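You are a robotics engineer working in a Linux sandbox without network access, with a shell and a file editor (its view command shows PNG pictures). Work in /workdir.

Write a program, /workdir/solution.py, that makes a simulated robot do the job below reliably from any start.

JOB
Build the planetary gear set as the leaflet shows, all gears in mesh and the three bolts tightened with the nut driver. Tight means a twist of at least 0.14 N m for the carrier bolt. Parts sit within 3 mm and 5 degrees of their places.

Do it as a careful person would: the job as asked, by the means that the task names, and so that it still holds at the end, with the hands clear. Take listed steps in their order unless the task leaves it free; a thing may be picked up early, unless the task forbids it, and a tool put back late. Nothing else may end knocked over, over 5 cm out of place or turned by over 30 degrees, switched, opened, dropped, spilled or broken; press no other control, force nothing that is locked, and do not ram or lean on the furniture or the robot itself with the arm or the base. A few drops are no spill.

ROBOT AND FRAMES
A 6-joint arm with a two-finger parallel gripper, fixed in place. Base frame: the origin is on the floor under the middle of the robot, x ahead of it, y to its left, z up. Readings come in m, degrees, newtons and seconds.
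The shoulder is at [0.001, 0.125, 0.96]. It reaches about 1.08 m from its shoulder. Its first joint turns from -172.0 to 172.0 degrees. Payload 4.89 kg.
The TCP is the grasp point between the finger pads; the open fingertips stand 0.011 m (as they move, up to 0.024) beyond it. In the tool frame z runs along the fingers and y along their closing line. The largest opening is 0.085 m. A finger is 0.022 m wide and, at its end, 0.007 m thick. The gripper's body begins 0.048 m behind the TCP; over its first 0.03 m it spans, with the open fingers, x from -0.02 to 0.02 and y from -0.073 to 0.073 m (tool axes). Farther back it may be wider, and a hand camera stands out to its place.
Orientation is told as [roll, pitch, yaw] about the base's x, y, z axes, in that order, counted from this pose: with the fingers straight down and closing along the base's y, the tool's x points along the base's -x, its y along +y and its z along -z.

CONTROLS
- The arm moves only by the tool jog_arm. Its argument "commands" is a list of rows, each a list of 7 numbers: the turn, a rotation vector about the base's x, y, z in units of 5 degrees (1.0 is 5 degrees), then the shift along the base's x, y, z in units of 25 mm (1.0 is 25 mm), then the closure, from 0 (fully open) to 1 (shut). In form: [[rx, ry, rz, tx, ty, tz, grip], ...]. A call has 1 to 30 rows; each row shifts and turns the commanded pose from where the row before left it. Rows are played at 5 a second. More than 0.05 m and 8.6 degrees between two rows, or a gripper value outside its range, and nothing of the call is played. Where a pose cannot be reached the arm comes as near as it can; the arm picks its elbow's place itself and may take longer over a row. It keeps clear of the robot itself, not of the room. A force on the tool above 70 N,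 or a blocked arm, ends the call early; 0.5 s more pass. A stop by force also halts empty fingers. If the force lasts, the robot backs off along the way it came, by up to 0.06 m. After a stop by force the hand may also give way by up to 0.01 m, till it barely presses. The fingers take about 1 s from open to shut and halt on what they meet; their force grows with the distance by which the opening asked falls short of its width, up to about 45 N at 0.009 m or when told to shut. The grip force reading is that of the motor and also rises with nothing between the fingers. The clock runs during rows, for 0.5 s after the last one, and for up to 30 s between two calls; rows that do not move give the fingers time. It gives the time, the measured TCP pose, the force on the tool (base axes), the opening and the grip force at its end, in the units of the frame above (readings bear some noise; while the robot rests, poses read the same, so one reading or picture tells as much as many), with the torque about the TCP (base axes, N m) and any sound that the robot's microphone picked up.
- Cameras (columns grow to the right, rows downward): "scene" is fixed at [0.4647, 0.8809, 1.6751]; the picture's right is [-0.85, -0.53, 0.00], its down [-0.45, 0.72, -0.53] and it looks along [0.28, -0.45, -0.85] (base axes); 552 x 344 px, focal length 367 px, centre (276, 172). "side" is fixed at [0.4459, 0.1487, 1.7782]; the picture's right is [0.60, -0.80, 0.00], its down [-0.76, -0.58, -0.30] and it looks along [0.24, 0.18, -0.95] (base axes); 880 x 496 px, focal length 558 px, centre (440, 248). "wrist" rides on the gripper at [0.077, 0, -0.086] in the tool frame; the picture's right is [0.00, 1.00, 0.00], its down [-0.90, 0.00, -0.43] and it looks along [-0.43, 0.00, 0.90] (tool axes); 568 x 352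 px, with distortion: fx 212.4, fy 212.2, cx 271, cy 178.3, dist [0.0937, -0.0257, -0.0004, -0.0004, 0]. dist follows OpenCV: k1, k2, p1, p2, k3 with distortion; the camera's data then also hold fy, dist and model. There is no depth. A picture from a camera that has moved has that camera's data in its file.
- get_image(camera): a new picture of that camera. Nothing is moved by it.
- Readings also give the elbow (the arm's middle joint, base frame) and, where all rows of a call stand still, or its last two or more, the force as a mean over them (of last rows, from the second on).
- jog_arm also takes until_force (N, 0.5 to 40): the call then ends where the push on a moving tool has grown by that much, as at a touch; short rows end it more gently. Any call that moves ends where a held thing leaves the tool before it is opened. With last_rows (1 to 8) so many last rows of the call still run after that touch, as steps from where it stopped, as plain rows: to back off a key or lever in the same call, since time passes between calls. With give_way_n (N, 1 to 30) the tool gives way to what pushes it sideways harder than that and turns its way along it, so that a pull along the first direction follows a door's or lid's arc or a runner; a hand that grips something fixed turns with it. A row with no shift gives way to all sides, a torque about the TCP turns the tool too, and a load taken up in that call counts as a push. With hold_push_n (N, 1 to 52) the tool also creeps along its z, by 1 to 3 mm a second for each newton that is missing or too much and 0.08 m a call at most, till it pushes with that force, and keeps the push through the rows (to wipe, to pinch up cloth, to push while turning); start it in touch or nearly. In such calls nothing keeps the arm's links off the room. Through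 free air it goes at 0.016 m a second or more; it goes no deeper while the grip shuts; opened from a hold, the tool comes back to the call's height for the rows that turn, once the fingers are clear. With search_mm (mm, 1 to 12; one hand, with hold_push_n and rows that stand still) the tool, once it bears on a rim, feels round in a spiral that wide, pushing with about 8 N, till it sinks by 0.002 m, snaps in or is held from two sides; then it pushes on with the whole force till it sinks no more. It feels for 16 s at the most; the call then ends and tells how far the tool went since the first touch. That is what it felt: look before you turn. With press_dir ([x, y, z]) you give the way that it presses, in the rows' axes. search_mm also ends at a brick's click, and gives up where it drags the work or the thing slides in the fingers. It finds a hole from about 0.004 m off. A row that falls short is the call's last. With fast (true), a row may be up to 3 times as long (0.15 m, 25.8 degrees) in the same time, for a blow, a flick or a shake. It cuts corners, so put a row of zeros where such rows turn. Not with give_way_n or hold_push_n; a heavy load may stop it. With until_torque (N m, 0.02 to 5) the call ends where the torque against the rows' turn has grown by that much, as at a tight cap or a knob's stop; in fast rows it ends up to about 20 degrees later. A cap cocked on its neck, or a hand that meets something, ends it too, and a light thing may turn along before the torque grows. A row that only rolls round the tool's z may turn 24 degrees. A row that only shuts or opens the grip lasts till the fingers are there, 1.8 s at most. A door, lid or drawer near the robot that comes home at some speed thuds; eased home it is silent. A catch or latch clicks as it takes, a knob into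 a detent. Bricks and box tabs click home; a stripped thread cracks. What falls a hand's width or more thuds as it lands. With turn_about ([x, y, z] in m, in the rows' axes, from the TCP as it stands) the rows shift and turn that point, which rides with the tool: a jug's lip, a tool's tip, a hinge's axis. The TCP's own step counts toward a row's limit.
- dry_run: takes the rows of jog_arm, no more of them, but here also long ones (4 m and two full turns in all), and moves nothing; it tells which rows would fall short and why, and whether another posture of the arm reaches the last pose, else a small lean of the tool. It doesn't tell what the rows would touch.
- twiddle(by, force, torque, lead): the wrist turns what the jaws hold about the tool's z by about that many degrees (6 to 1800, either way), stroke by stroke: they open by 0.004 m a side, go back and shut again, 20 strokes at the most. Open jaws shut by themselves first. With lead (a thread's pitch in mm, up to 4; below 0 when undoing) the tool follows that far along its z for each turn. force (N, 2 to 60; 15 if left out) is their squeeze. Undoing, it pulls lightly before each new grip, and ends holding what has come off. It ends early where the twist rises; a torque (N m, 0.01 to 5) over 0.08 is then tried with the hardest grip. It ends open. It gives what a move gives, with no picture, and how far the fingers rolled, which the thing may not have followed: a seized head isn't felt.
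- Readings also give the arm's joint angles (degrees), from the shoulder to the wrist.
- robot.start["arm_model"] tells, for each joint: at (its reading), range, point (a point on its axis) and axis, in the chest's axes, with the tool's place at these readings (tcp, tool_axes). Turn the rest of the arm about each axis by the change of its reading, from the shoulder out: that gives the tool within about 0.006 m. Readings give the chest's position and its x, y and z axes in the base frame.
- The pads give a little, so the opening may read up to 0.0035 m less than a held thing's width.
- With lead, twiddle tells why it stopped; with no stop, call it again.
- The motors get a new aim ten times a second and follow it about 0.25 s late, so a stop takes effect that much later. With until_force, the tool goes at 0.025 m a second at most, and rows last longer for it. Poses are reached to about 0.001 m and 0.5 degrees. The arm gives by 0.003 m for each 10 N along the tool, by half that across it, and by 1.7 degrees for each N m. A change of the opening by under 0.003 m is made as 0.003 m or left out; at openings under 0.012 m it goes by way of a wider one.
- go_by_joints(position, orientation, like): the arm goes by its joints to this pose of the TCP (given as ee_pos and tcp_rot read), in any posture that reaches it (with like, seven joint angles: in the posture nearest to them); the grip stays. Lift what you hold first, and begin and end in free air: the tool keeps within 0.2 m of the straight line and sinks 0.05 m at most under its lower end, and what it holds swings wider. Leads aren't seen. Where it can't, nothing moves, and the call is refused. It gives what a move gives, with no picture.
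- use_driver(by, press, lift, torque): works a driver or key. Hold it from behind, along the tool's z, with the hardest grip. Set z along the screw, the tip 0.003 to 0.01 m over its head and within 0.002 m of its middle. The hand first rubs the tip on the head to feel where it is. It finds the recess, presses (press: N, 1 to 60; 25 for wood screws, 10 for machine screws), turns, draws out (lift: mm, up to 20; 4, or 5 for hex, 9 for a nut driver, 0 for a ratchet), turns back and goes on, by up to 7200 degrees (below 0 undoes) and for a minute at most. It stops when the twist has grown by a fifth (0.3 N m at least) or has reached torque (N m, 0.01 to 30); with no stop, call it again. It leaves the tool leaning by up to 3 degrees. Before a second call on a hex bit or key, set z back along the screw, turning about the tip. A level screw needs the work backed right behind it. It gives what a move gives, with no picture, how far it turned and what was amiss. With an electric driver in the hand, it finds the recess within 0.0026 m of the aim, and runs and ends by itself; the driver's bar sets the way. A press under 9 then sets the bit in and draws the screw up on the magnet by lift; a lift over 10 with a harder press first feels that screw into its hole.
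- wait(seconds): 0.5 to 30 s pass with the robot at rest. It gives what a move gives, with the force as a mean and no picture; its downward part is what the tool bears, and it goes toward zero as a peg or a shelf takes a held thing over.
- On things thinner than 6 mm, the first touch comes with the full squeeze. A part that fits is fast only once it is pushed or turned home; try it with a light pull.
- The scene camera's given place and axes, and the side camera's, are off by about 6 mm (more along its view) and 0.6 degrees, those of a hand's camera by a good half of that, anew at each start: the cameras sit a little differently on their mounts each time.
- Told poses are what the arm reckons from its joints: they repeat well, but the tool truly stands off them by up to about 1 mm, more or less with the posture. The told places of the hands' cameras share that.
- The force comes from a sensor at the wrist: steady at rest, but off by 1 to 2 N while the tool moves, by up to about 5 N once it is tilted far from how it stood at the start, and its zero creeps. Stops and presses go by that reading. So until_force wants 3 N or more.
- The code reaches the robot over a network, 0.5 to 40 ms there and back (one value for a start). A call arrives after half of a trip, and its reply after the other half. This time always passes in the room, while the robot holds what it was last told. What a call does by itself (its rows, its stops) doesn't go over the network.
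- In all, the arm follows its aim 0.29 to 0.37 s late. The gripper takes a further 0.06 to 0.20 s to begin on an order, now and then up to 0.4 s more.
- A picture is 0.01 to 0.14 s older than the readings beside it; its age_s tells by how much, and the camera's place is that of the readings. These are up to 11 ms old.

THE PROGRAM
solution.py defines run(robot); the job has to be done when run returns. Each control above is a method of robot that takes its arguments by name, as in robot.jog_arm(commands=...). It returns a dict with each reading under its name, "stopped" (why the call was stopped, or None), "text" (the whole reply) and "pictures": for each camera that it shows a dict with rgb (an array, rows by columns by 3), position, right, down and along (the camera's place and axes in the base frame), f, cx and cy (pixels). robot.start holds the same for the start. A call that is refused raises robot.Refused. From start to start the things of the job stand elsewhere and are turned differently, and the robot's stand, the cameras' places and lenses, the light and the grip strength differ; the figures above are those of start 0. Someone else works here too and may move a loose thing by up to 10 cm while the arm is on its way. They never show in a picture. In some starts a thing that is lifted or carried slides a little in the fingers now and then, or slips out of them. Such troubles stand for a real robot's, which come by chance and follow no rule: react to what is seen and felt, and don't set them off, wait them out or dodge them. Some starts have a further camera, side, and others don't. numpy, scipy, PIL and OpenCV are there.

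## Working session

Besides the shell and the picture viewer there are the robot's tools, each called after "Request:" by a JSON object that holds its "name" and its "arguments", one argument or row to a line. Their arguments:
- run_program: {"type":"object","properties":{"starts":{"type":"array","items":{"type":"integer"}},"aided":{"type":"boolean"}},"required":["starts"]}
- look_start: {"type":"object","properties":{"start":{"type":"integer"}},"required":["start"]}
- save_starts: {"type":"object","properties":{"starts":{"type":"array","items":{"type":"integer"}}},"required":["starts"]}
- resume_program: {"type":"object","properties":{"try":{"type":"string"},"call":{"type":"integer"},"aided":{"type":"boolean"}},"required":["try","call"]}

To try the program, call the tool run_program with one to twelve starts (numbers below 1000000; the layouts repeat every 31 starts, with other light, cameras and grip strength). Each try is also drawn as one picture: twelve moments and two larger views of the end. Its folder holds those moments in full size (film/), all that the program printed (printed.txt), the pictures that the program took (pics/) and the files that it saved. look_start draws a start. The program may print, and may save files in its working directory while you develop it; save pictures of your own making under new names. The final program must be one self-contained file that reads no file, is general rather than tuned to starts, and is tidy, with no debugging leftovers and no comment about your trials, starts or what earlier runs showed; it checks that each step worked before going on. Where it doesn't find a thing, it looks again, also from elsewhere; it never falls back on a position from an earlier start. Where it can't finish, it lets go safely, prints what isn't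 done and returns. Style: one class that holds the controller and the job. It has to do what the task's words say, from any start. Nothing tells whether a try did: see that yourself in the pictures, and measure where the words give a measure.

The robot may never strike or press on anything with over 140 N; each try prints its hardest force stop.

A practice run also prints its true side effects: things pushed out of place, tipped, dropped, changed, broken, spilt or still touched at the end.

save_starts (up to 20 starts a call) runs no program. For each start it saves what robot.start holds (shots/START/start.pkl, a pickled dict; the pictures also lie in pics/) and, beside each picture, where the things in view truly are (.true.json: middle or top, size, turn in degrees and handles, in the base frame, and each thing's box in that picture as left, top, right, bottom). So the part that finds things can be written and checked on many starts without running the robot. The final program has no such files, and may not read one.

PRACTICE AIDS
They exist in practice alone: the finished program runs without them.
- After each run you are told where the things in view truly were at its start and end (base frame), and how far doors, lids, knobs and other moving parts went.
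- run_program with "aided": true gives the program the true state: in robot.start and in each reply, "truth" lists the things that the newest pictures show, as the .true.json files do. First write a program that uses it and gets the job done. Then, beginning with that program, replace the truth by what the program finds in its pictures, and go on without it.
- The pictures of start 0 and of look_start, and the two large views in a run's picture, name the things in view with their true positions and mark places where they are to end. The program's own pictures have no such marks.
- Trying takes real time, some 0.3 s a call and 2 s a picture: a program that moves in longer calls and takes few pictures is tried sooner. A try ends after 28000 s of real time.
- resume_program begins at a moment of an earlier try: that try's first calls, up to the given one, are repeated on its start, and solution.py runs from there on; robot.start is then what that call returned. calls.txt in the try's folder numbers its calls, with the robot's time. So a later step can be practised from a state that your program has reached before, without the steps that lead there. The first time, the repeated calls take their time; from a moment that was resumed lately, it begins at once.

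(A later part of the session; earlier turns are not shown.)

Request:
{"name": "run_program", "arguments": {
  "starts": [2,3,6,7,8,9,10,11,12,13,15,16],
  "aided": true
}}

```text
start 2: the program ran to its end; ended at 1741 s after 949 calls; force stops 0; side effects: none; picture: runs/025_start2/film.png
truly, at the start (base frame, m): planet carrier middle [0.67, 0.254, 0.757], turned 95.0 degrees; bronze thrust washer middle [0.698, 0.538, 0.759], turned -95.0 degrees; bronze thrust washer middle [0.694, 0.49, 0.759], turned -95.0 degrees; bronze thrust washer middle [0.69, 0.442, 0.759], turned -95.0 degrees; bronze thrust washer middle [0.685, 0.394, 0.759], turned -95.0 degrees; needle bearing middle [0.545, 0.499, 0.749], turned -78.0 degrees; planet gear middle [0.567, 0.115, 0.749], turned -10.0 degrees; needle bearing middle [0.581, 0.645, 0.749], turned -39.0 degrees; planet gear middle [0.866, 0.22, 0.749], turned -179.0 degrees; needle bearing middle [0.537, 0.254, 0.749], turned 140.0 degrees; planet gear middle [0.576, -0.145, 0.749], turned 84.0 degrees; sun gear middle [0.828, 0.333, 0.768], turned -174.0 degrees; ring gear middle [0.789, 0.036, 0.756], turned -25.0 degrees; carrier plate middle [0.83, 0.549, 0.75], turned -80.0 degrees; thrust bearing middle [0.626, 0.021, 0.745], turned 116.0 degrees; carrier bolt middle [0.535, 0.395, 0.747], turned -141.0 degrees
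truly, at the end (base frame, m): planet carrier middle [0.671, 0.254, 0.757], turned 95.0 degrees; bronze thrust washer middle [0.708, 0.236, 0.751], turned -124.0 degrees; bronze thrust washer middle [0.637, 0.23, 0.751], turned -81.0 degrees; bronze thrust washer middle [0.667, 0.295, 0.751], turned -77.0 degrees; bronze thrust washer middle [0.671, 0.254, 0.751], turned -143.0 degrees; needle bearing middle [0.638, 0.23, 0.761], turned -112.0 degrees; planet gear middle [0.668, 0.294, 0.761], turned -50.0 degrees; needle bearing middle [0.708, 0.236, 0.761], turned -84.0 degrees; planet gear middle [0.709, 0.236, 0.761], turned 141.0 degrees; needle bearing middle [0.668, 0.295, 0.761], turned 101.0 degrees; planet gear middle [0.638, 0.23, 0.761], turned -169.0 degrees; sun gear middle [0.672, 0.254, 0.78], turned -164.0 degrees; ring gear middle [0.671, 0.253, 0.766], turned -10.0 degrees; carrier plate middle [0.671, 0.254, 0.781], turned -25.0 degrees; thrust bearing middle [0.624, 0.023, 0.745], turned 113.0 degrees; carrier bolt middle [0.675, 0.212, 0.773], turned -107.0 degrees
Stopped because the nut driver is not where it was seen. Not done: put the nut driver back; fit a thrust bearing.

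start 3: the program ran to its end; ended at 1383 s after 735 calls; force stops 0; side effects: none; picture: runs/025_start3/film.png
truly, at the start (base frame, m): planet carrier middle [0.783, 0.262, 0.757], turned 178.0 degrees; bronze thrust washer middle [0.618, 0.552, 0.759], turned -90.0 degrees; bronze thrust washer middle [0.618, 0.504, 0.759], turned -90.0 degrees; bronze thrust washer middle [0.618, 0.456, 0.759], turned -90.0 degrees; bronze thrust washer middle [0.618, 0.408, 0.759], turned -90.0 degrees; needle bearing middle [0.558, 0.329, 0.749], turned -16.0 degrees; planet gear middle [0.593, -0.068, 0.749], turned 86.0 degrees; needle bearing middle [0.511, 0.498, 0.749], turned 105.0 degrees; planet gear middle [0.496, 0.294, 0.749], turned -22.0 degrees; needle bearing middle [0.469, 0.443, 0.749], turned 78.0 degrees; planet gear middle [0.517, -0.142, 0.749], turned 116.0 degrees; sun gear middle [0.484, 0.573, 0.768], turned 33.0 degrees; ring gear middle [0.716, 0.068, 0.756], turned -39.0 degrees; carrier plate middle [0.744, 0.467, 0.75], turned 18.0 degrees; thrust bearing middle [0.5, 0.187, 0.745], turned -69.0 degrees; carrier bolt middle [0.777, 0.621, 0.747], turned 134.0 degrees
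truly, at the end (base frame, m): planet carrier middle [0.782, 0.262, 0.757], turned 178.0 degrees; bronze thrust washer middle [0.802, 0.225, 0.751], turned -36.0 degrees; bronze thrust washer middle [0.741, 0.264, 0.751], turned -113.0 degrees; bronze thrust washer middle [0.804, 0.297, 0.751], turned -133.0 degrees; bronze thrust washer middle [0.782, 0.262, 0.751], turned -114.0 degrees; needle bearing middle [0.804, 0.297, 0.761], turned -26.0 degrees; planet gear middle [0.802, 0.226, 0.761], turned 156.0 degrees; needle bearing middle [0.802, 0.226, 0.761], turned 120.0 degrees; planet gear middle [0.742, 0.263, 0.761], turned -62.0 degrees; needle bearing middle [0.742, 0.263, 0.761], turned 51.0 degrees; planet gear middle [0.804, 0.296, 0.761], turned 176.0 degrees; sun gear middle [0.782, 0.262, 0.78], turned -2.0 degrees; ring gear middle [0.784, 0.262, 0.766], turned 36.0 degrees; carrier plate middle [0.783, 0.262, 0.781], turned 58.0 degrees; thrust bearing middle [0.5, 0.187, 0.745], turned -69.0 degrees; carrier bolt middle [0.561, 0.461, 0.766], turned -94.0 degrees
t
    r=super().attempt(wrapped(step))
  File "solution.py", line 1509, in attempt
    step()
    ~~~~^^
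  File "solution.py", line 1628, in g
    if s.troubles>MAXT: raise SystemError('too many troubles')
                        ^^^^^^^^^^^^^^^^^^^^^^^^^^^^^^^^^^^^^^
SystemError: too many troubles

start 6: the program did not end by itself; ended at 99 s after 43 calls; force stops 0; side effects: none; picture: runs/025_start6/film.png
truly, at the start (base frame, m): planet carrier middle [0.573, -0.591, 0.757], turned 38.0 degrees; bronze thrust washer middle [0.721, -0.294, 0.759], turned -135.0 degrees; bronze thrust washer middle [0.687, -0.328, 0.759], turned -135.0 degrees; bronze thrust washer middle [0.654, -0.362, 0.759], turned -135.0 degrees; bronze thrust washer middle [0.62, -0.396, 0.759], turned -135.0 degrees; needle bearing middle [0.738, -0.463, 0.749], turned 11.0 degrees; planet gear middle [0.31, -0.538, 0.749], turned 45.0 degrees; needle bearing middle [0.593, -0.226, 0.749], turned 150.0 degrees; planet gear middle [0.509, -0.4, 0.749], turned -175.0 degrees; needle bearing middle [0.701, -0.444, 0.749], turned -140.0 degrees; planet gear middle [0.141, -0.713, 0.749], turned -139.0 degrees; sun gear middle [0.417, -0.531, 0.768], turned -52.0 degrees; ring gear middle [0.429, -0.72, 0.756], turned -22.0 degrees; carrier plate middle [0.882, -0.442, 0.75], turned 146.0 degrees; thrust bearing middle [0.304, -0.629, 0.745], turned 154.0 degrees; carrier bolt middle [0.653, -0.5, 0.747], turned -121.0 degrees
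truly, at the end (base frame, m): planet carrier middle [0.573, -0.591, 0.757], turned 38.0 degrees; bronze thrust washer middle [0.721, -0.294, 0.759], turned -135.0 degrees; bronze thrust washer middle [0.687, -0.328, 0.759], turned -135.0 degrees; bronze thrust washer middle [0.654, -0.362, 0.759], turned -135.0 degrees; bronze thrust washer middle [0.62, -0.396, 0.759], turned -135.0 degrees; needle bearing middle [0.738, -0.463, 0.749], turned 11.0 degrees; planet gear middle [0.31, -0.538, 0.749], turned 45.0 degrees; needle bearing middle [0.593, -0.226, 0.749], turned 150.0 degrees; planet gear middle [0.509, -0.4, 0.749], turned -175.0 degrees; needle bearing middle [0.701, -0.444, 0.749], turned -140.0 degrees; planet gear middle [0.141, -0.713, 0.749], turned -139.0 degrees; sun gear middle [0.417, -0.531, 0.768], turned -52.0 degrees; ring gear middle [0.429, -0.72, 0.756], turned -22.0 degrees; carrier plate middle [0.882, -0.442, 0.75], turned 146.0 degrees; thrust bearing middle [0.304, -0.629, 0.745], turned 154.0 degrees; carrier bolt middle [0.653, -0.5, 0.747], turned -121.0 degrees

start 7: the program ran to its end; ended at 1515 s after 769 calls; force stops 0; side effects: none; picture: runs/025_start7/film.png
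truly, at the start (base frame, m): planet carrier middle [0.668, 0.349, 0.757], turned -99.0 degrees; bronze thrust washer middle [0.63, 0.657, 0.759], turned -100.0 degrees; bronze thrust washer middle [0.622, 0.61, 0.759], turned -100.0 degrees; bronze thrust washer middle [0.613, 0.563, 0.759], turned -100.0 degrees; bronze thrust washer middle [0.605, 0.515, 0.759], turned -100.0 degrees; needle bearing middle [0.551, 0.314, 0.749], turned -70.0 degrees; planet gear middle [0.522, 0.042, 0.749], turned 119.0 degrees; needle bearing middle [0.476, 0.498, 0.749], turned -6.0 degrees; planet gear middle [0.487, 0.14, 0.749], turned 104.0 degrees; needle bearing middle [0.472, 0.325, 0.749], turned -26.0 degrees; planet gear middle [0.495, 0.268, 0.749], turned -16.0 degrees; sun gear middle [0.802, 0.469, 0.768], turned -130.0 degrees; ring gear middle [0.703, 0.114, 0.756], turned -88.0 degrees; carrier plate middle [0.794, 0.625, 0.75], turned -79.0 degrees; thrust bearing middle [0.562, 0.173, 0.745], turned 167.0 degrees; carrier bolt middle [0.522, 0.437, 0.747], turned 27.0 degrees
truly, at the end (base frame, m): planet carrier middle [0.667, 0.349, 0.757], turned -99.0 degrees; bronze thrust washer middle [0.66, 0.308, 0.751], turned -118.0 degrees; bronze thrust washer middle [0.635, 0.376, 0.751], turned -159.0 degrees; bronze thrust washer middle [0.706, 0.364, 0.751], turned -168.0 degrees; bronze thrust washer middle [0.667, 0.349, 0.751], turned -168.0 degrees; needle bearing middle [0.635, 0.375, 0.761], turned -53.0 degrees; planet gear middle [0.635, 0.375, 0.761], turned 141.0 degrees; needle bearing middle [0.661, 0.308, 0.761], turned -1.0 degrees; planet gear middle [0.705, 0.364, 0.761], turned 166.0 degrees; needle bearing middle [0.705, 0.364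, 0.761], turned -41.0 degrees; planet gear middle [0.661, 0.309, 0.761], turned -28.0 degrees; sun gear middle [0.668, 0.349, 0.78], turned -139.0 degrees; ring gear middle [0.667, 0.35, 0.766], turned -99.0 degrees; carrier plate middle [0.667, 0.349, 0.781], turned -99.0 degrees; thrust bearing middle [0.668, 0.349, 0.796], turned -176.0 degrees; carrier bolt middle [0.628, 0.334, 0.773], turned 35.0 degrees
The gear set is built and its bolts are tight.

start 8: the program ran to its end; ended at 687 s after 392 calls; force stops 0; side effects: none; picture: runs/025_start8/film.png
truly, at the start (base frame, m): planet carrier middle [0.751, 0.272, 0.757], turned -116.0 degrees; bronze thrust washer middle [0.621, 0.574, 0.759], turned -104.0 degrees; bronze thrust washer middle [0.609, 0.528, 0.759], turned -104.0 degrees; bronze thrust washer middle [0.597, 0.481, 0.759], turned -104.0 degrees; bronze thrust washer middle [0.585, 0.435, 0.759], turned -104.0 degrees; needle bearing middle [0.476, 0.594, 0.749], turned 169.0 degrees; planet gear middle [0.493, 0.067, 0.749], turned -158.0 degrees; needle bearing middle [0.572, 0.262, 0.749], turned -132.0 degrees; planet gear middle [0.576, 0.203, 0.749], turned 72.0 degrees; needle bearing middle [0.469, 0.36, 0.749], turned 0.0 degrees; planet gear middle [0.725, -0.148, 0.749], turned 155.0 degrees; sun gear middle [0.7, 0.517, 0.768], turned 94.0 degrees; ring gear middle [0.629, 0.045, 0.756], turned 84.0 degrees; carrier plate middle [0.749, 0.682, 0.75], turned 132.0 degrees; thrust bearing middle [0.555, -0.115, 0.745], turned 17.0 degrees; carrier bolt middle [0.54, 0.311, 0.747], turned 61.0 degrees
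truly, at the end (base frame, m): planet carrier middle [0.751, 0.272, 0.757], turned -116.0 degrees; bronze thrust washer middle [0.732, 0.235, 0.751], turned -114.0 degrees; bronze thrust washer middle [0.728, 0.307, 0.751], turned -179.0 degrees; bronze thrust washer middle [0.792, 0.275, 0.751], turned -166.0 degrees; bronze thrust washer middle [0.75, 0.272, 0.751], turned -109.0 degrees; needle bearing middle [0.733, 0.235, 0.761], turned 149.0 degrees; planet gear middle [0.792, 0.275, 0.761], turned -45.0 degrees; needle bearing middle [0.728, 0.306, 0.761], turned -158.0 degrees; planet gear middle [0.728, 0.307, 0.761], turned 51.0 degrees; needle bearing middle [0.792, 0.275, 0.761], turned -13.0 degrees; planet gear middle [0.733, 0.235, 0.761], turned 124.0 degrees; sun gear middle [0.751, 0.272, 0.78], turned 84.0 degrees; ring gear middle [0.751, 0.272, 0.766], turned 131.0 degrees; carrier plate middle [0.751, 0.272, 0.781], turned 123.0 degrees; thrust bearing middle [0.555, -0.115, 0.745], turned 17.0 degrees; carrier bolt middle [0.54, 0.311, 0.747], turned 61.0 degrees
Stopped because there is no way for the arm to a pose. Not done: fit a bolt; fit a bolt; tighten a bolt; tighten a bolt; tighten a bolt; put the nut driver back; fit a thrust bearing.

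start 9: the program ran to its end; ended at 1224 s after 610 calls; force stops 3, the hardest at 70 N; side effects: none; picture: runs/025_start9/film.png
truly, at the start (base frame, m): planet carrier middle [0.705, 0.354, 0.757], turned 15.0 degrees; bronze thrust washer middle [0.679, 0.65, 0.759], turned -87.0 degrees; bronze thrust washer middle [0.681, 0.602, 0.759], turned -87.0 degrees; bronze thrust washer middle [0.683, 0.554, 0.759], turned -87.0 degrees; bronze thrust washer middle [0.685, 0.506, 0.759], turned -87.0 degrees; needle bearing middle [0.583, 0.425, 0.749], turned -148.0 degrees; planet gear middle [0.55, 0.335, 0.749], turned 23.0 degrees; needle bearing middle [0.54, 0.477, 0.749], turned 147.0 degrees; planet gear middle [0.621, 0.15, 0.749], turned -1.0 degrees; needle bearing middle [0.569, 0.526, 0.749], turned 124.0 degrees; planet gear middle [0.638, -0.13, 0.749], turned 163.0 degrees; sun gear middle [0.85, 0.503, 0.768], turned -97.0 degrees; ring gear middle [0.739, 0.107, 0.756], turned 92.0 degrees; carrier plate middle [0.858, 0.657, 0.75], turned 83.0 degrees; thrust bearing middle [0.566, 0.232, 0.745], turned 157.0 degrees; carrier bolt middle [0.537, 0.425, 0.747], turned 119.0 degrees
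truly, at the end (base frame, m): planet carrier middle [0.704, 0.355, 0.757], turned 15.0 degrees; bronze thrust washer middle [0.693, 0.315, 0.751], turned -54.0 degrees; bronze thrust washer middle [0.674, 0.383, 0.751], turned -41.0 degrees; bronze thrust washer middle [0.743, 0.366, 0.751], turned -92.0 degrees; bronze thrust washer middle [0.704, 0.355, 0.751], turned -93.0 degrees; needle bearing middle [0.743, 0.366, 0.761], turned -149.0 degrees; planet gear middle [0.693, 0.315, 0.761], turned 62.0 degrees; needle bearing middle [0.674, 0.384, 0.761], turned 143.0 degrees; planet gear middle [0.743, 0.366, 0.761], turned 62.0 degrees; needle bearing middle [0.693, 0.315, 0.761], turned 158.0 degrees; planet gear middle [0.674, 0.384, 0.761], turned -104.0 degrees; sun gear middle [0.704, 0.355, 0.78], turned -104.0 degrees; ring gear middle [0.703, 0.356, 0.766], turned 75.0 degrees; carrier plate middle [0.704, 0.355, 0.781], turned 135.0 degrees; thrust bearing middle [0.703, 0.356, 0.796], turned 168.0 degrees; carrier bolt middle [0.714, 0.395, 0.773], turned -122.0 degrees
The gear set is built and its bolts are tight.

start 10: the program did not end by itself; ended at 104 s after 47 calls; force stops 0; side effects: none; picture: runs/025_start10/film.png
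truly, at the start (base frame, m): planet carrier middle [0.831, 0.316, 0.757], turned 1.0 degrees; bronze thrust washer middle [0.642, 0.663, 0.759], turned -83.0 degrees; bronze thrust washer middle [0.647, 0.615, 0.759], turned -83.0 degrees; bronze thrust washer middle [0.653, 0.568, 0.759], turned -83.0 degrees; bronze thrust washer middle [0.659, 0.52, 0.759], turned -83.0 degrees; needle bearing middle [0.875, 0.503, 0.749], turned 145.0 degrees; planet gear middle [0.626, -0.014, 0.749], turned -76.0 degrees; needle bearing middle [0.532, 0.367, 0.749], turned 119.0 degrees; planet gear middle [0.6, 0.234, 0.749], turned 112.0 degrees; needle bearing middle [0.551, 0.53, 0.749], turned -83.0 degrees; planet gear middle [0.557, -0.005, 0.749], turned 32.0 degrees; sun gear middle [0.587, 0.367, 0.768], turned 86.0 degrees; ring gear middle [0.726, 0.125, 0.756], turned 15.0 degrees; carrier plate middle [0.837, 0.607, 0.75], turned 116.0 degrees; thrust bearing middle [0.52, 0.293, 0.745], turned 106.0 degrees; carrier bolt middle [0.726, 0.387, 0.747], turned 118.0 degrees
truly, at the end (base frame, m): planet carrier middle [0.831, 0.316, 0.757], turned 1.0 degrees; bronze thrust washer middle [0.642, 0.663, 0.759], turned -83.0 degrees; bronze thrust washer middle [0.647, 0.615, 0.759], turned -83.0 degrees; bronze thrust washer middle [0.653, 0.568, 0.759], turned -83.0 degrees; bronze thrust washer middle [0.659, 0.52, 0.759], turned -83.0 degrees; needle bearing middle [0.875, 0.503, 0.749], turned 145.0 degrees; planet gear middle [0.626, -0.014, 0.749], turned -76.0 degrees; needle bearing middle [0.532, 0.367, 0.749], turned 119.0 degrees; planet gear middle [0.6, 0.234, 0.749], turned 112.0 degrees; needle bearing middle [0.551, 0.53, 0.749], turned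 -83.0 degrees; planet gear middle [0.557, -0.005, 0.749], turned 32.0 degrees; sun gear middle [0.587, 0.367, 0.768], turned 86.0 degrees; ring gear middle [0.726, 0.125, 0.756], turned 15.0 degrees; carrier plate middle [0.837, 0.607, 0.75], turned 116.0 degrees; thrust bearing middle [0.52, 0.293, 0.745], turned 106.0 degrees; carrier bolt middle [0.726, 0.387, 0.747], turned 118.0 degrees

start 11: the program ran to its end; ended at 2210 s after 1140 calls; force stops 0; side effects: none; picture: runs/025_start11/film.png
truly, at the start (base frame, m): planet carrier middle [0.63, 0.337, 0.757], turned -31.0 degrees; bronze thrust washer middle [0.665, 0.65, 0.759], turned -87.0 degrees; bronze thrust washer middle [0.668, 0.602, 0.759], turned -87.0 degrees; bronze thrust washer middle [0.67, 0.554, 0.759], turned -87.0 degrees; bronze thrust washer middle [0.673, 0.506, 0.759], turned -87.0 degrees; needle bearing middle [0.625, 0.738, 0.749], turned 165.0 degrees; planet gear middle [0.595, -0.007, 0.749], turned -70.0 degrees; needle bearing middle [0.768, 0.368, 0.749], turned -94.0 degrees; planet gear middle [0.815, 0.255, 0.749], turned -137.0 degrees; needle bearing middle [0.843, 0.362, 0.749], turned 56.0 degrees; planet gear middle [0.503, 0.034, 0.749], turned 158.0 degrees; sun gear middle [0.813, 0.462, 0.768], turned -174.0 degrees; ring gear middle [0.734, 0.115, 0.756], turned -102.0 degrees; carrier plate middle [0.801, 0.613, 0.75], turned -152.0 degrees; thrust bearing middle [0.739, -0.121, 0.745], turned -45.0 degrees; carrier bolt middle [0.741, 0.491, 0.747], turned 39.0 degrees
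truly, at the end (base frame, m): planet carrier middle [0.631, 0.337, 0.757], turned -31.0 degrees; bronze thrust washer middle [0.665, 0.316, 0.751], turned -105.0 degrees; bronze thrust washer middle [0.594, 0.317, 0.751], turned -132.0 degrees; bronze thrust washer middle [0.631, 0.378, 0.751], turned 162.0 degrees; bronze thrust washer middle [0.63, 0.337, 0.751], turned -147.0 degrees; needle bearing middle [0.665, 0.315, 0.761], turned 117.0 degrees; planet gear middle [0.595, 0.317, 0.761], turned 16.0 degrees; needle bearing middle [0.631, 0.378, 0.761], turned -55.0 degrees; planet gear middle [0.666, 0.315, 0.761], turned -128.0 degrees; needle bearing middle [0.594, 0.317, 0.761], turned 40.0 degrees; planet gear middle [0.631, 0.378, 0.761], turned -175.0 degrees; sun gear middle [0.63, 0.337, 0.78], turned -171.0 degrees; ring gear middle [0.63, 0.337, 0.766], turned -69.0 degrees; carrier plate middle [0.63, 0.337, 0.781], turned -150.0 degrees; thrust bearing middle [0.631, 0.337, 0.796], turned -20.0 degrees; carrier bolt middle [0.63, 0.295, 0.773], turned 10.0 degrees
The gear set is built and its bolts are tight.

start 12: the program ran to its end; ended at 1268 s after 688 calls; force stops 0; side effects: none; picture: runs/025_start12/film.png
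truly, at the start (base frame, m): planet carrier middle [0.608, 0.335, 0.757], turned -178.0 degrees; bronze thrust washer middle [0.649, 0.607, 0.759], turned -124.0 degrees; bronze thrust washer middle [0.622, 0.568, 0.759], turned -124.0 degrees; bronze thrust washer middle [0.595, 0.528, 0.759], turned -124.0 degrees; bronze thrust washer middle [0.568, 0.488, 0.759], turned -124.0 degrees; needle bearing middle [0.747, 0.56, 0.749], turned -50.0 degrees; planet gear middle [0.542, -0.029, 0.749], turned -162.0 degrees; needle bearing middle [0.473, 0.376, 0.749], turned 76.0 degrees; planet gear middle [0.469, 0.143, 0.749], turned -174.0 degrees; needle bearing middle [0.699, 0.767, 0.749], turned 51.0 degrees; planet gear middle [0.493, 0.257, 0.749], turned 1.0 degrees; sun gear middle [0.775, 0.373, 0.768], turned -107.0 degrees; ring gear middle [0.619, 0.117, 0.756], turned -108.0 degrees; carrier plate middle [0.797, 0.665, 0.75], turned 32.0 degrees; thrust bearing middle [0.594, -0.092, 0.745], turned 180.0 degrees; carrier bolt middle [0.714, 0.354, 0.747], turned -27.0 degrees
truly, at the end (base frame, m): planet carrier middle [0.607, 0.334, 0.757], turned -178.0 degrees; bronze thrust washer middle [0.629, 0.299, 0.751], turned 147.0 degrees; bronze thrust washer middle [0.566, 0.333, 0.751], turned -141.0 degrees; bronze thrust washer middle [0.627, 0.37, 0.751], turned 172.0 degrees; bronze thrust washer middle [0.607, 0.334, 0.751], turned 173.0 degrees; needle bearing middle [0.566, 0.333, 0.761], turned -60.0 degrees; planet gear middle [0.566, 0.333, 0.761], turned -155.0 degrees; planet gear middle [0.627, 0.371, 0.761], turned -130.0 degrees; needle bearing middle [0.629, 0.299, 0.761], turned 33.0 degrees; planet gear middle [0.629, 0.3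, 0.761], turned 37.0 degrees; sun gear middle [0.608, 0.334, 0.78], turned -98.0 degrees; ring gear middle [0.607, 0.335, 0.766], turned -88.0 degrees; carrier plate middle [0.607, 0.335, 0.781], turned 62.0 degrees; thrust bearing middle [0.594, -0.092, 0.745], turned 180.0 degrees; carrier bolt middle [0.743, 0.351, 0.746], turned 178.0 degrees; carrier bolt middle [0.585, 0.37, 0.778], turned 2.0 degrees
Stopped because the bolt is not where it was seen. Not done: fit a bolt; tighten a bolt; tighten a bolt; tighten a bolt; put the nut driver back; fit a thrust bearing.

start 13: the program ran to its end; ended at 1623 s after 849 calls; force stops 1, the hardest at 70 N; side effects: gs driver is still touched; picture: runs/025_start13/film.png
truly, at the start (base frame, m): planet carrier middle [0.848, 0.143, 0.757], turned -169.0 degrees; bronze thrust washer middle [0.71, 0.409, 0.759], turned -88.0 degrees; bronze thrust washer middle [0.712, 0.361, 0.759], turned -88.0 degrees; bronze thrust washer middle [0.713, 0.313, 0.759], turned -88.0 degrees; bronze thrust washer middle [0.715, 0.265, 0.759], turned -88.0 degrees; needle bearing middle [0.814, 0.404, 0.749], turned -49.0 degrees; planet gear middle [0.658, 0.002, 0.749], turned -101.0 degrees; needle bearing middle [0.574, 0.236, 0.749], turned 113.0 degrees; planet gear middle [0.603, -0.126, 0.749], turned -137.0 degrees; needle bearing middle [0.589, 0.289, 0.749], turned -43.0 degrees; planet gear middle [0.626, -0.34, 0.749], turned 8.0 degrees; sun gear middle [0.766, -0.013, 0.768], turned 55.0 degrees; ring gear middle [0.833, -0.148, 0.756], turned -85.0 degrees; carrier plate middle [0.9, 0.306, 0.75], turned -80.0 degrees; thrust bearing middle [0.731, -0.298, 0.745], turned -112.0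 degrees; carrier bolt middle [0.872, 0.401, 0.747], turned 33.0 degrees
truly, at the end (base frame, m): planet carrier middle [0.847, 0.143, 0.757], turned -169.0 degrees; bronze thrust washer middle [0.874, 0.111, 0.751], turned -22.0 degrees; bronze thrust washer middle [0.807, 0.135, 0.751], turned -105.0 degrees; bronze thrust washer middle [0.86, 0.182, 0.751], turned -106.0 degrees; bronze thrust washer middle [0.847, 0.143, 0.751], turned -165.0 degrees; needle bearing middle [0.874, 0.112, 0.761], turned -94.0 degrees; planet gear middle [0.806, 0.134, 0.761], turned -24.0 degrees; needle bearing middle [0.86, 0.182, 0.761], turned 134.0 degrees; planet gear middle [0.86, 0.182, 0.761], turned -168.0 degrees; needle bearing middle [0.807, 0.135, 0.761], turned -77.0 degrees; planet gear middle [0.874, 0.112, 0.761], turned 47.0 degrees; sun gear middle [0.847, 0.143, 0.78], turned 72.0 degrees; ring gear middle [0.847, 0.142, 0.766], turned -86.0 degrees; carrier plate middle [0.847, 0.143, 0.781], turned -50.0 degrees; thrust bearing middle [0.731, -0.298, 0.745], turned -112.0 degrees; carrier bolt middle [0.889, 0.151, 0.773], turned 136.0 degrees
Stopped because the hand has no room to seat the nut driver. Not done: put the nut driver back; fit a thrust bearing.
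t
    r=super().attempt(wrapped(step))
  File "solution.py", line 1509, in attempt
    step()
    ~~~~^^
  File "solution.py", line 1628, in g
    if s.troubles>MAXT: raise SystemError('too many troubles')
                        ^^^^^^^^^^^^^^^^^^^^^^^^^^^^^^^^^^^^^^
SystemError: too many troubles

start 15: the program ran to its end; ended at 1199 s after 620 calls; force stops 0; side effects: none; picture: runs/025_start15/film.png
truly, at the start (base frame, m): planet carrier middle [0.606, 0.268, 0.757], turned 177.0 degrees; bronze thrust washer middle [0.569, 0.565, 0.759], turned -89.0 degrees; bronze thrust washer middle [0.57, 0.517, 0.759], turned -89.0 degrees; bronze thrust washer middle [0.57, 0.469, 0.759], turned -89.0 degrees; bronze thrust washer middle [0.571, 0.421, 0.759], turned -89.0 degrees; needle bearing middle [0.431, 0.551, 0.749], turned -153.0 degrees; planet gear middle [0.485, 0.326, 0.749], turned 76.0 degrees; needle bearing middle [0.783, 0.407, 0.749], turned -36.0 degrees; planet gear middle [0.585, -0.189, 0.749], turned -129.0 degrees; needle bearing middle [0.42, 0.428, 0.749], turned 37.0 degrees; planet gear middle [0.525, -0.12, 0.749], turned -176.0 degrees; sun gear middle [0.665, 0.404, 0.768], turned -53.0 degrees; ring gear middle [0.645, 0.077, 0.756], turned -54.0 degrees; carrier plate middle [0.799, 0.581, 0.75], turned 84.0 degrees; thrust bearing middle [0.479, -0.002, 0.745], turned -140.0 degrees; carrier bolt middle [0.473, 0.143, 0.747], turned 28.0 degrees
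truly, at the end (base frame, m): planet carrier middle [0.606, 0.268, 0.757], turned 177.0 degrees; bronze thrust washer middle [0.625, 0.232, 0.751], turned -173.0 degrees; bronze thrust washer middle [0.564, 0.27, 0.751], turned -113.0 degrees; bronze thrust washer middle [0.628, 0.303, 0.751], turned -108.0 degrees; bronze thrust washer middle [0.606, 0.268, 0.751], turned -113.0 degrees; needle bearing middle [0.565, 0.27, 0.761], turned 170.0 degrees; planet gear middle [0.564, 0.27, 0.761], turned 155.0 degrees; needle bearing middle [0.624, 0.231, 0.761], turned -24.0 degrees; planet gear middle [0.624, 0.231, 0.761], turned -112.0 degrees; needle bearing middle [0.628, 0.302, 0.761], turned 19.0 degrees; planet gear middle [0.628, 0.302, 0.761], turned -158.0 degrees; sun gear middle [0.606, 0.268, 0.78], turned -63.0 degrees; ring gear middle [0.605, 0.267, 0.766], turned -85.0 degrees; carrier plate middle [0.606, 0.268, 0.781], turned 56.0 degrees; thrust bearing middle [0.606, 0.268, 0.796], turned -113.0 degrees; carrier bolt middle [0.648, 0.266, 0.773], turned 155.0 degrees
The gear set is built and its bolts are tight.

start 16: the program ran to its end; ended at 1775 s after 1130 calls; force stops 0; side effects: gs bolt2 is still touched; picture: runs/025_start16/film.png
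truly, at the start (base frame, m): planet carrier middle [0.671, 0.39, 0.757], turned -129.0 degrees; bronze thrust washer middle [0.573, 0.721, 0.759], turned -100.0 degrees; bronze thrust washer middle [0.565, 0.674, 0.759], turned -100.0 degrees; bronze thrust washer middle [0.556, 0.626, 0.759], turned -100.0 degrees; bronze thrust washer middle [0.548, 0.579, 0.759], turned -100.0 degrees; needle bearing middle [0.432, 0.57, 0.749], turned 168.0 degrees; planet gear middle [0.499, 0.292, 0.749], turned -89.0 degrees; needle bearing middle [0.479, 0.416, 0.749], turned 99.0 degrees; planet gear middle [0.427, 0.2, 0.749], turned 166.0 degrees; needle bearing middle [0.54, 0.476, 0.749], turned 77.0 degrees; planet gear middle [0.448, 0.098, 0.749], turned 26.0 degrees; sun gear middle [0.774, 0.568, 0.768], turned 111.0 degrees; ring gear middle [0.727, 0.177, 0.756], turned 9.0 degrees; carrier plate middle [0.713, 0.688, 0.75], turned -8.0 degrees; thrust bearing middle [0.549, 0.155, 0.745], turned 38.0 degrees; carrier bolt middle [0.47, 0.503, 0.746], turned -130.0 degrees
truly, at the end (base frame, m): planet carrier middle [0.67, 0.39, 0.757], turned -129.0 degrees; bronze thrust washer middle [0.711, 0.384, 0.751], turned -139.0 degrees; bronze thrust washer middle [0.644, 0.358, 0.751], turned -67.0 degrees; bronze thrust washer middle [0.655, 0.428, 0.751], turned -139.0 degrees; bronze thrust washer middle [0.67, 0.39, 0.751], turned -114.0 degrees; needle bearing middle [0.712, 0.384, 0.761], turned -171.0 degrees; planet gear middle [0.712, 0.384, 0.761], turned -7.0 degrees; needle bearing middle [0.655, 0.428, 0.761], turned 76.0 degrees; planet gear middle [0.645, 0.357, 0.761], turned -174.0 degrees; needle bearing middle [0.644, 0.357, 0.761],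 turned 59.0 degrees; planet gear middle [0.655, 0.428, 0.761], turned 64.0 degrees; sun gear middle [0.67, 0.39, 0.78], turned 111.0 degrees; ring gear middle [0.671, 0.39, 0.766], turned 30.0 degrees; carrier plate middle [0.671, 0.39, 0.781], turned -9.0 degrees; thrust bearing middle [0.549, 0.155, 0.745], turned 38.0 degrees; carrier bolt middle [0.47, 0.503, 0.746], turned -130.0 degrees
Stopped because the bolt doesn't go into its seat. Not done: fit a bolt; fit a bolt; fit a bolt; tighten a bolt; tighten a bolt; tighten a bolt; put the nut driver back; fit a thrust bearing.
attempt(wrapped(step))
  File "solution.py", line 1508, in attempt
    self.recover()
    ~~~~~~~~~~~~^^
  File "solution.py", line 1628, in g
    if s.troubles>MAXT: raise SystemError('too many troubles')
                        ^^^^^^^^^^^^^^^^^^^^^^^^^^^^^^^^^^^^^^
SystemError: too many troubles
```

```bash
cd /workdir; ls; wc -l src/*; for s in 2 3 6 7 8 9 10 11 12 13 15 16; do echo "== $s"; grep -a TROUBLE runs/025_start$s/log.txt | cut -c1-200; done
```

```text
dev
lib0.py
mk.sh
pics
runs
shots
show_truth.py
solution.py
src
start0
summ.py
   95 src/a_geometry.py
  126 src/b_parts.py
  219 src/c_vision.py
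  212 src/d_survey.py
  156 src/e_robot.py
   71 src/f_grasps.py
  651 src/g_builder.py
 1530 total
== 2
TROUBLE #572 RuntimeError('the nut driver slipped out of the fingers') in ['put_driver_back', 'stand_driver', 'views_over', 'look_from', 'travel', 'follow', 'play']
TROUBLE #627 RuntimeError('the nut driver is not where it was seen') in ['put_driver_back', 'take', 'put_down', 'stand_driver', 'measure', 'measure']
TROUBLE #699 RuntimeError('the nut driver is not where it was seen') in ['put_driver_back', 'take', 'put_down', 'stand_driver', 'measure', 'measure']
TROUBLE #834 RuntimeError("the nut driver doesn't go into its seat") in ['put_driver_back', 'take', 'put_down', 'stand_driver', 'insert', 'insert']
TROUBLE #902 RuntimeError('the nut driver is not where it was seen') in ['put_driver_back', 'take', 'approach', 'measure', 'measure']
TROUBLE #946 RuntimeError('the nut driver is not where it was seen') in ['put_driver_back', 'take', 'approach', 'measure', 'measure']
== 3
TROUBLE #183 RuntimeError('the fingers met something beside the planet gear') in ['fit', 'bring_to_seat', 'take', 'pick', 'pick']
TROUBLE #416 RuntimeError('the fingers missed the bolt') in ['fit', 'bring_to_seat', 'take', 'pick', 'pick']
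TROUBLE #539 RuntimeError('the bolt slipped out of the fingers') in ['fit', 'bring_to_seat', 'take', 'put_down', 'stand_in_rack', 'insert', 'insert', 'lower', 'play']
TROUBLE #577 RuntimeError('there is no bolt in sight that the fingers can take') in ['fit', 'bring_to_seat', 'take']
TROUBLE #618 RuntimeError('there is no bolt in sight that the fingers can take') in ['fit', 'bring_to_seat', 'take']
TROUBLE #655 RuntimeError('there is no bolt in sight that the fingers can take') in ['fit', 'bring_to_seat', 'take']
TROUBLE #694 RuntimeError('there is no bolt in sight that the fingers can take') in ['fit', 'bring_to_seat', 'take']
TROUBLE #733 RuntimeError('there is no bolt in sight that the fingers can take') in ['fit', 'bring_to_seat', 'take']
== 6
== 7
TROUBLE #459 RuntimeError('the bolt slipped out of the fingers') in ['fit', 'bring_to_seat', 'take', 'put_down', 'stand_in_rack', 'views_over', 'look_from', 'travel', 'follow', 'play']
TROUBLE #627 RuntimeError('the nut driver has slid in the fingers') in ['tighten']
== 8
TROUBLE #369 RuntimeError('the fingers missed the bolt') in ['fit', 'bring_to_seat', 'take', 'pick', 'pick']
TROUBLE #373 RuntimeError('there is no way for the arm to a pose') in ['<lambda>', 'recover', 'survey', 'travel']
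TROUBLE #377 RuntimeError('there is no way for the arm to a pose') in ['<lambda>', 'recover', 'survey', 'travel']
TROUBLE #381 RuntimeError('there is no way for the arm to a pose') in ['<lambda>', 'recover', 'survey', 'travel']
TROUBLE #385 RuntimeError('there is no way for the arm to a pose') in ['<lambda>', 'recover', 'survey', 'travel']
TROUBLE #389 RuntimeError('there is no way for the arm to a pose') in ['<lambda>', 'recover', 'survey', 'travel']
== 9
== 10
== 11
TROUBLE #208 RuntimeError('the fingers missed the planet gear') in ['fit', 'bring_to_seat', 'take', 'pick', 'pick']
TROUBLE #473 RuntimeError("the bolt doesn't go into its seat") in ['fit', 'bring_to_seat', 'take', 'put_down', 'stand_in_rack', 'insert', 'insert']
TROUBLE #586 RuntimeError("the bolt doesn't go into its seat") in ['<lambda>', 'recover', 'put_down', 'stand_in_rack', 'insert', 'insert']
TROUBLE #633 RuntimeError('the bolt slipped out of the fingers') in ['<lambda>', 'recover', 'survey', 'travel', 'follow', 'play']
TROUBLE #694 RuntimeError('the bolt slipped out of the fingers') in ['fit', 'bring_to_seat', 'take', 'put_down', 'stand_in_rack', 'views_over', 'look_from', 'travel', 'follow', 'play']
TROUBLE #979 RuntimeError("a bolt doesn't come tight") in ['tighten']
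== 12
TROUBLE #395 RuntimeError('the bolt is not where it was seen') in ['fit', 'bring_to_seat', 'take', 'approach', 'measure', 'measure']
TROUBLE #476 RuntimeError('the bolt is not where it was seen') in ['fit', 'bring_to_seat', 'take', 'approach', 'measure', 'measure']
TROUBLE #515 RuntimeError('the bolt is not where it was seen') in ['fit', 'bring_to_seat', 'take', 'approach', 'measure', 'measure']
TROUBLE #560 RuntimeError('the bolt is not where it was seen') in ['fit', 'bring_to_seat', 'take', 'approach', 'measure', 'measure']
TROUBLE #599 RuntimeError('the bolt is not where it was seen') in ['fit', 'bring_to_seat', 'take', 'approach', 'measure', 'measure']
TROUBLE #642 RuntimeError('the bolt is not where it was seen') in ['fit', 'bring_to_seat', 'take', 'approach', 'measure', 'measure']
TROUBLE #685 RuntimeError('the bolt is not where it was seen') in ['fit', 'bring_to_seat', 'take', 'approach', 'measure', 'measure']
== 13
TROUBLE #285 RuntimeError('the carrier plate is not where it was seen') in ['fit', 'bring_to_seat', 'take', 'approach', 'measure', 'measure']
TROUBLE #673 RuntimeError('the hand has no room to seat the nut driver') in ['put_driver_back', 'stand_driver', 'way_to_seat']
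TROUBLE #707 RuntimeError('the hand has no room to seat the nut driver') in ['<lambda>', 'recover', 'put_down', 'stand_driver', 'way_to_seat']
TROUBLE #741 RuntimeError('the hand has no room to seat the nut driver') in ['<lambda>', 'recover', 'put_down', 'stand_driver', 'way_to_seat']
TROUBLE #775 RuntimeError('the hand has no room to seat the nut driver') in ['<lambda>', 'recover', 'put_down', 'stand_driver', 'way_to_seat']
TROUBLE #809 RuntimeError('the hand has no room to seat the nut driver') in ['<lambda>', 'recover', 'put_down', 'stand_driver', 'way_to_seat']
TROUBLE #845 RuntimeError('the hand has no room to seat the nut driver') in ['<lambda>', 'recover', 'put_down', 'stand_driver', 'way_to_seat']
TROUBLE #847 RuntimeError('the hand has no room to seat the nut driver') in ['<lambda>', 'put_down', 'stand_driver', 'way_to_seat']
== 15
== 16
TROUBLE #393 RuntimeError("the bolt doesn't go into its seat") in ['fit', 'bring_to_seat', 'take', 'put_down', 'stand_in_rack', 'insert', 'insert']
TROUBLE #508 RuntimeError("the bolt doesn't go into its seat") in ['<lambda>', 'recover', 'put_down', 'stand_in_rack', 'insert', 'insert']
TROUBLE #622 RuntimeError("the bolt doesn't go into its seat") in ['<lambda>', 'recover', 'put_down', 'stand_in_rack', 'insert', 'insert']
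TROUBLE #735 RuntimeError("the bolt doesn't go into its seat") in ['<lambda>', 'recover', 'put_down', 'stand_in_rack', 'insert', 'insert']
TROUBLE #851 RuntimeError("the bolt doesn't go into its seat") in ['<lambda>', 'recover', 'put_down', 'stand_in_rack', 'insert', 'insert']
TROUBLE #969 RuntimeError("the bolt doesn't go into its seat") in ['<lambda>', 'recover', 'put_down', 'stand_in_rack', 'insert', 'insert']
TROUBLE #1009 RuntimeError("the bolt doesn't go into its seat") in ['<lambda>', 'put_down', 'stand_in_rack', 'insert', 'insert']
TROUBLE #1128 RuntimeError("the bolt doesn't go into its seat") in ['<lambda>', 'recover', 'put_down', 'stand_in_rack', 'insert', 'insert']
```

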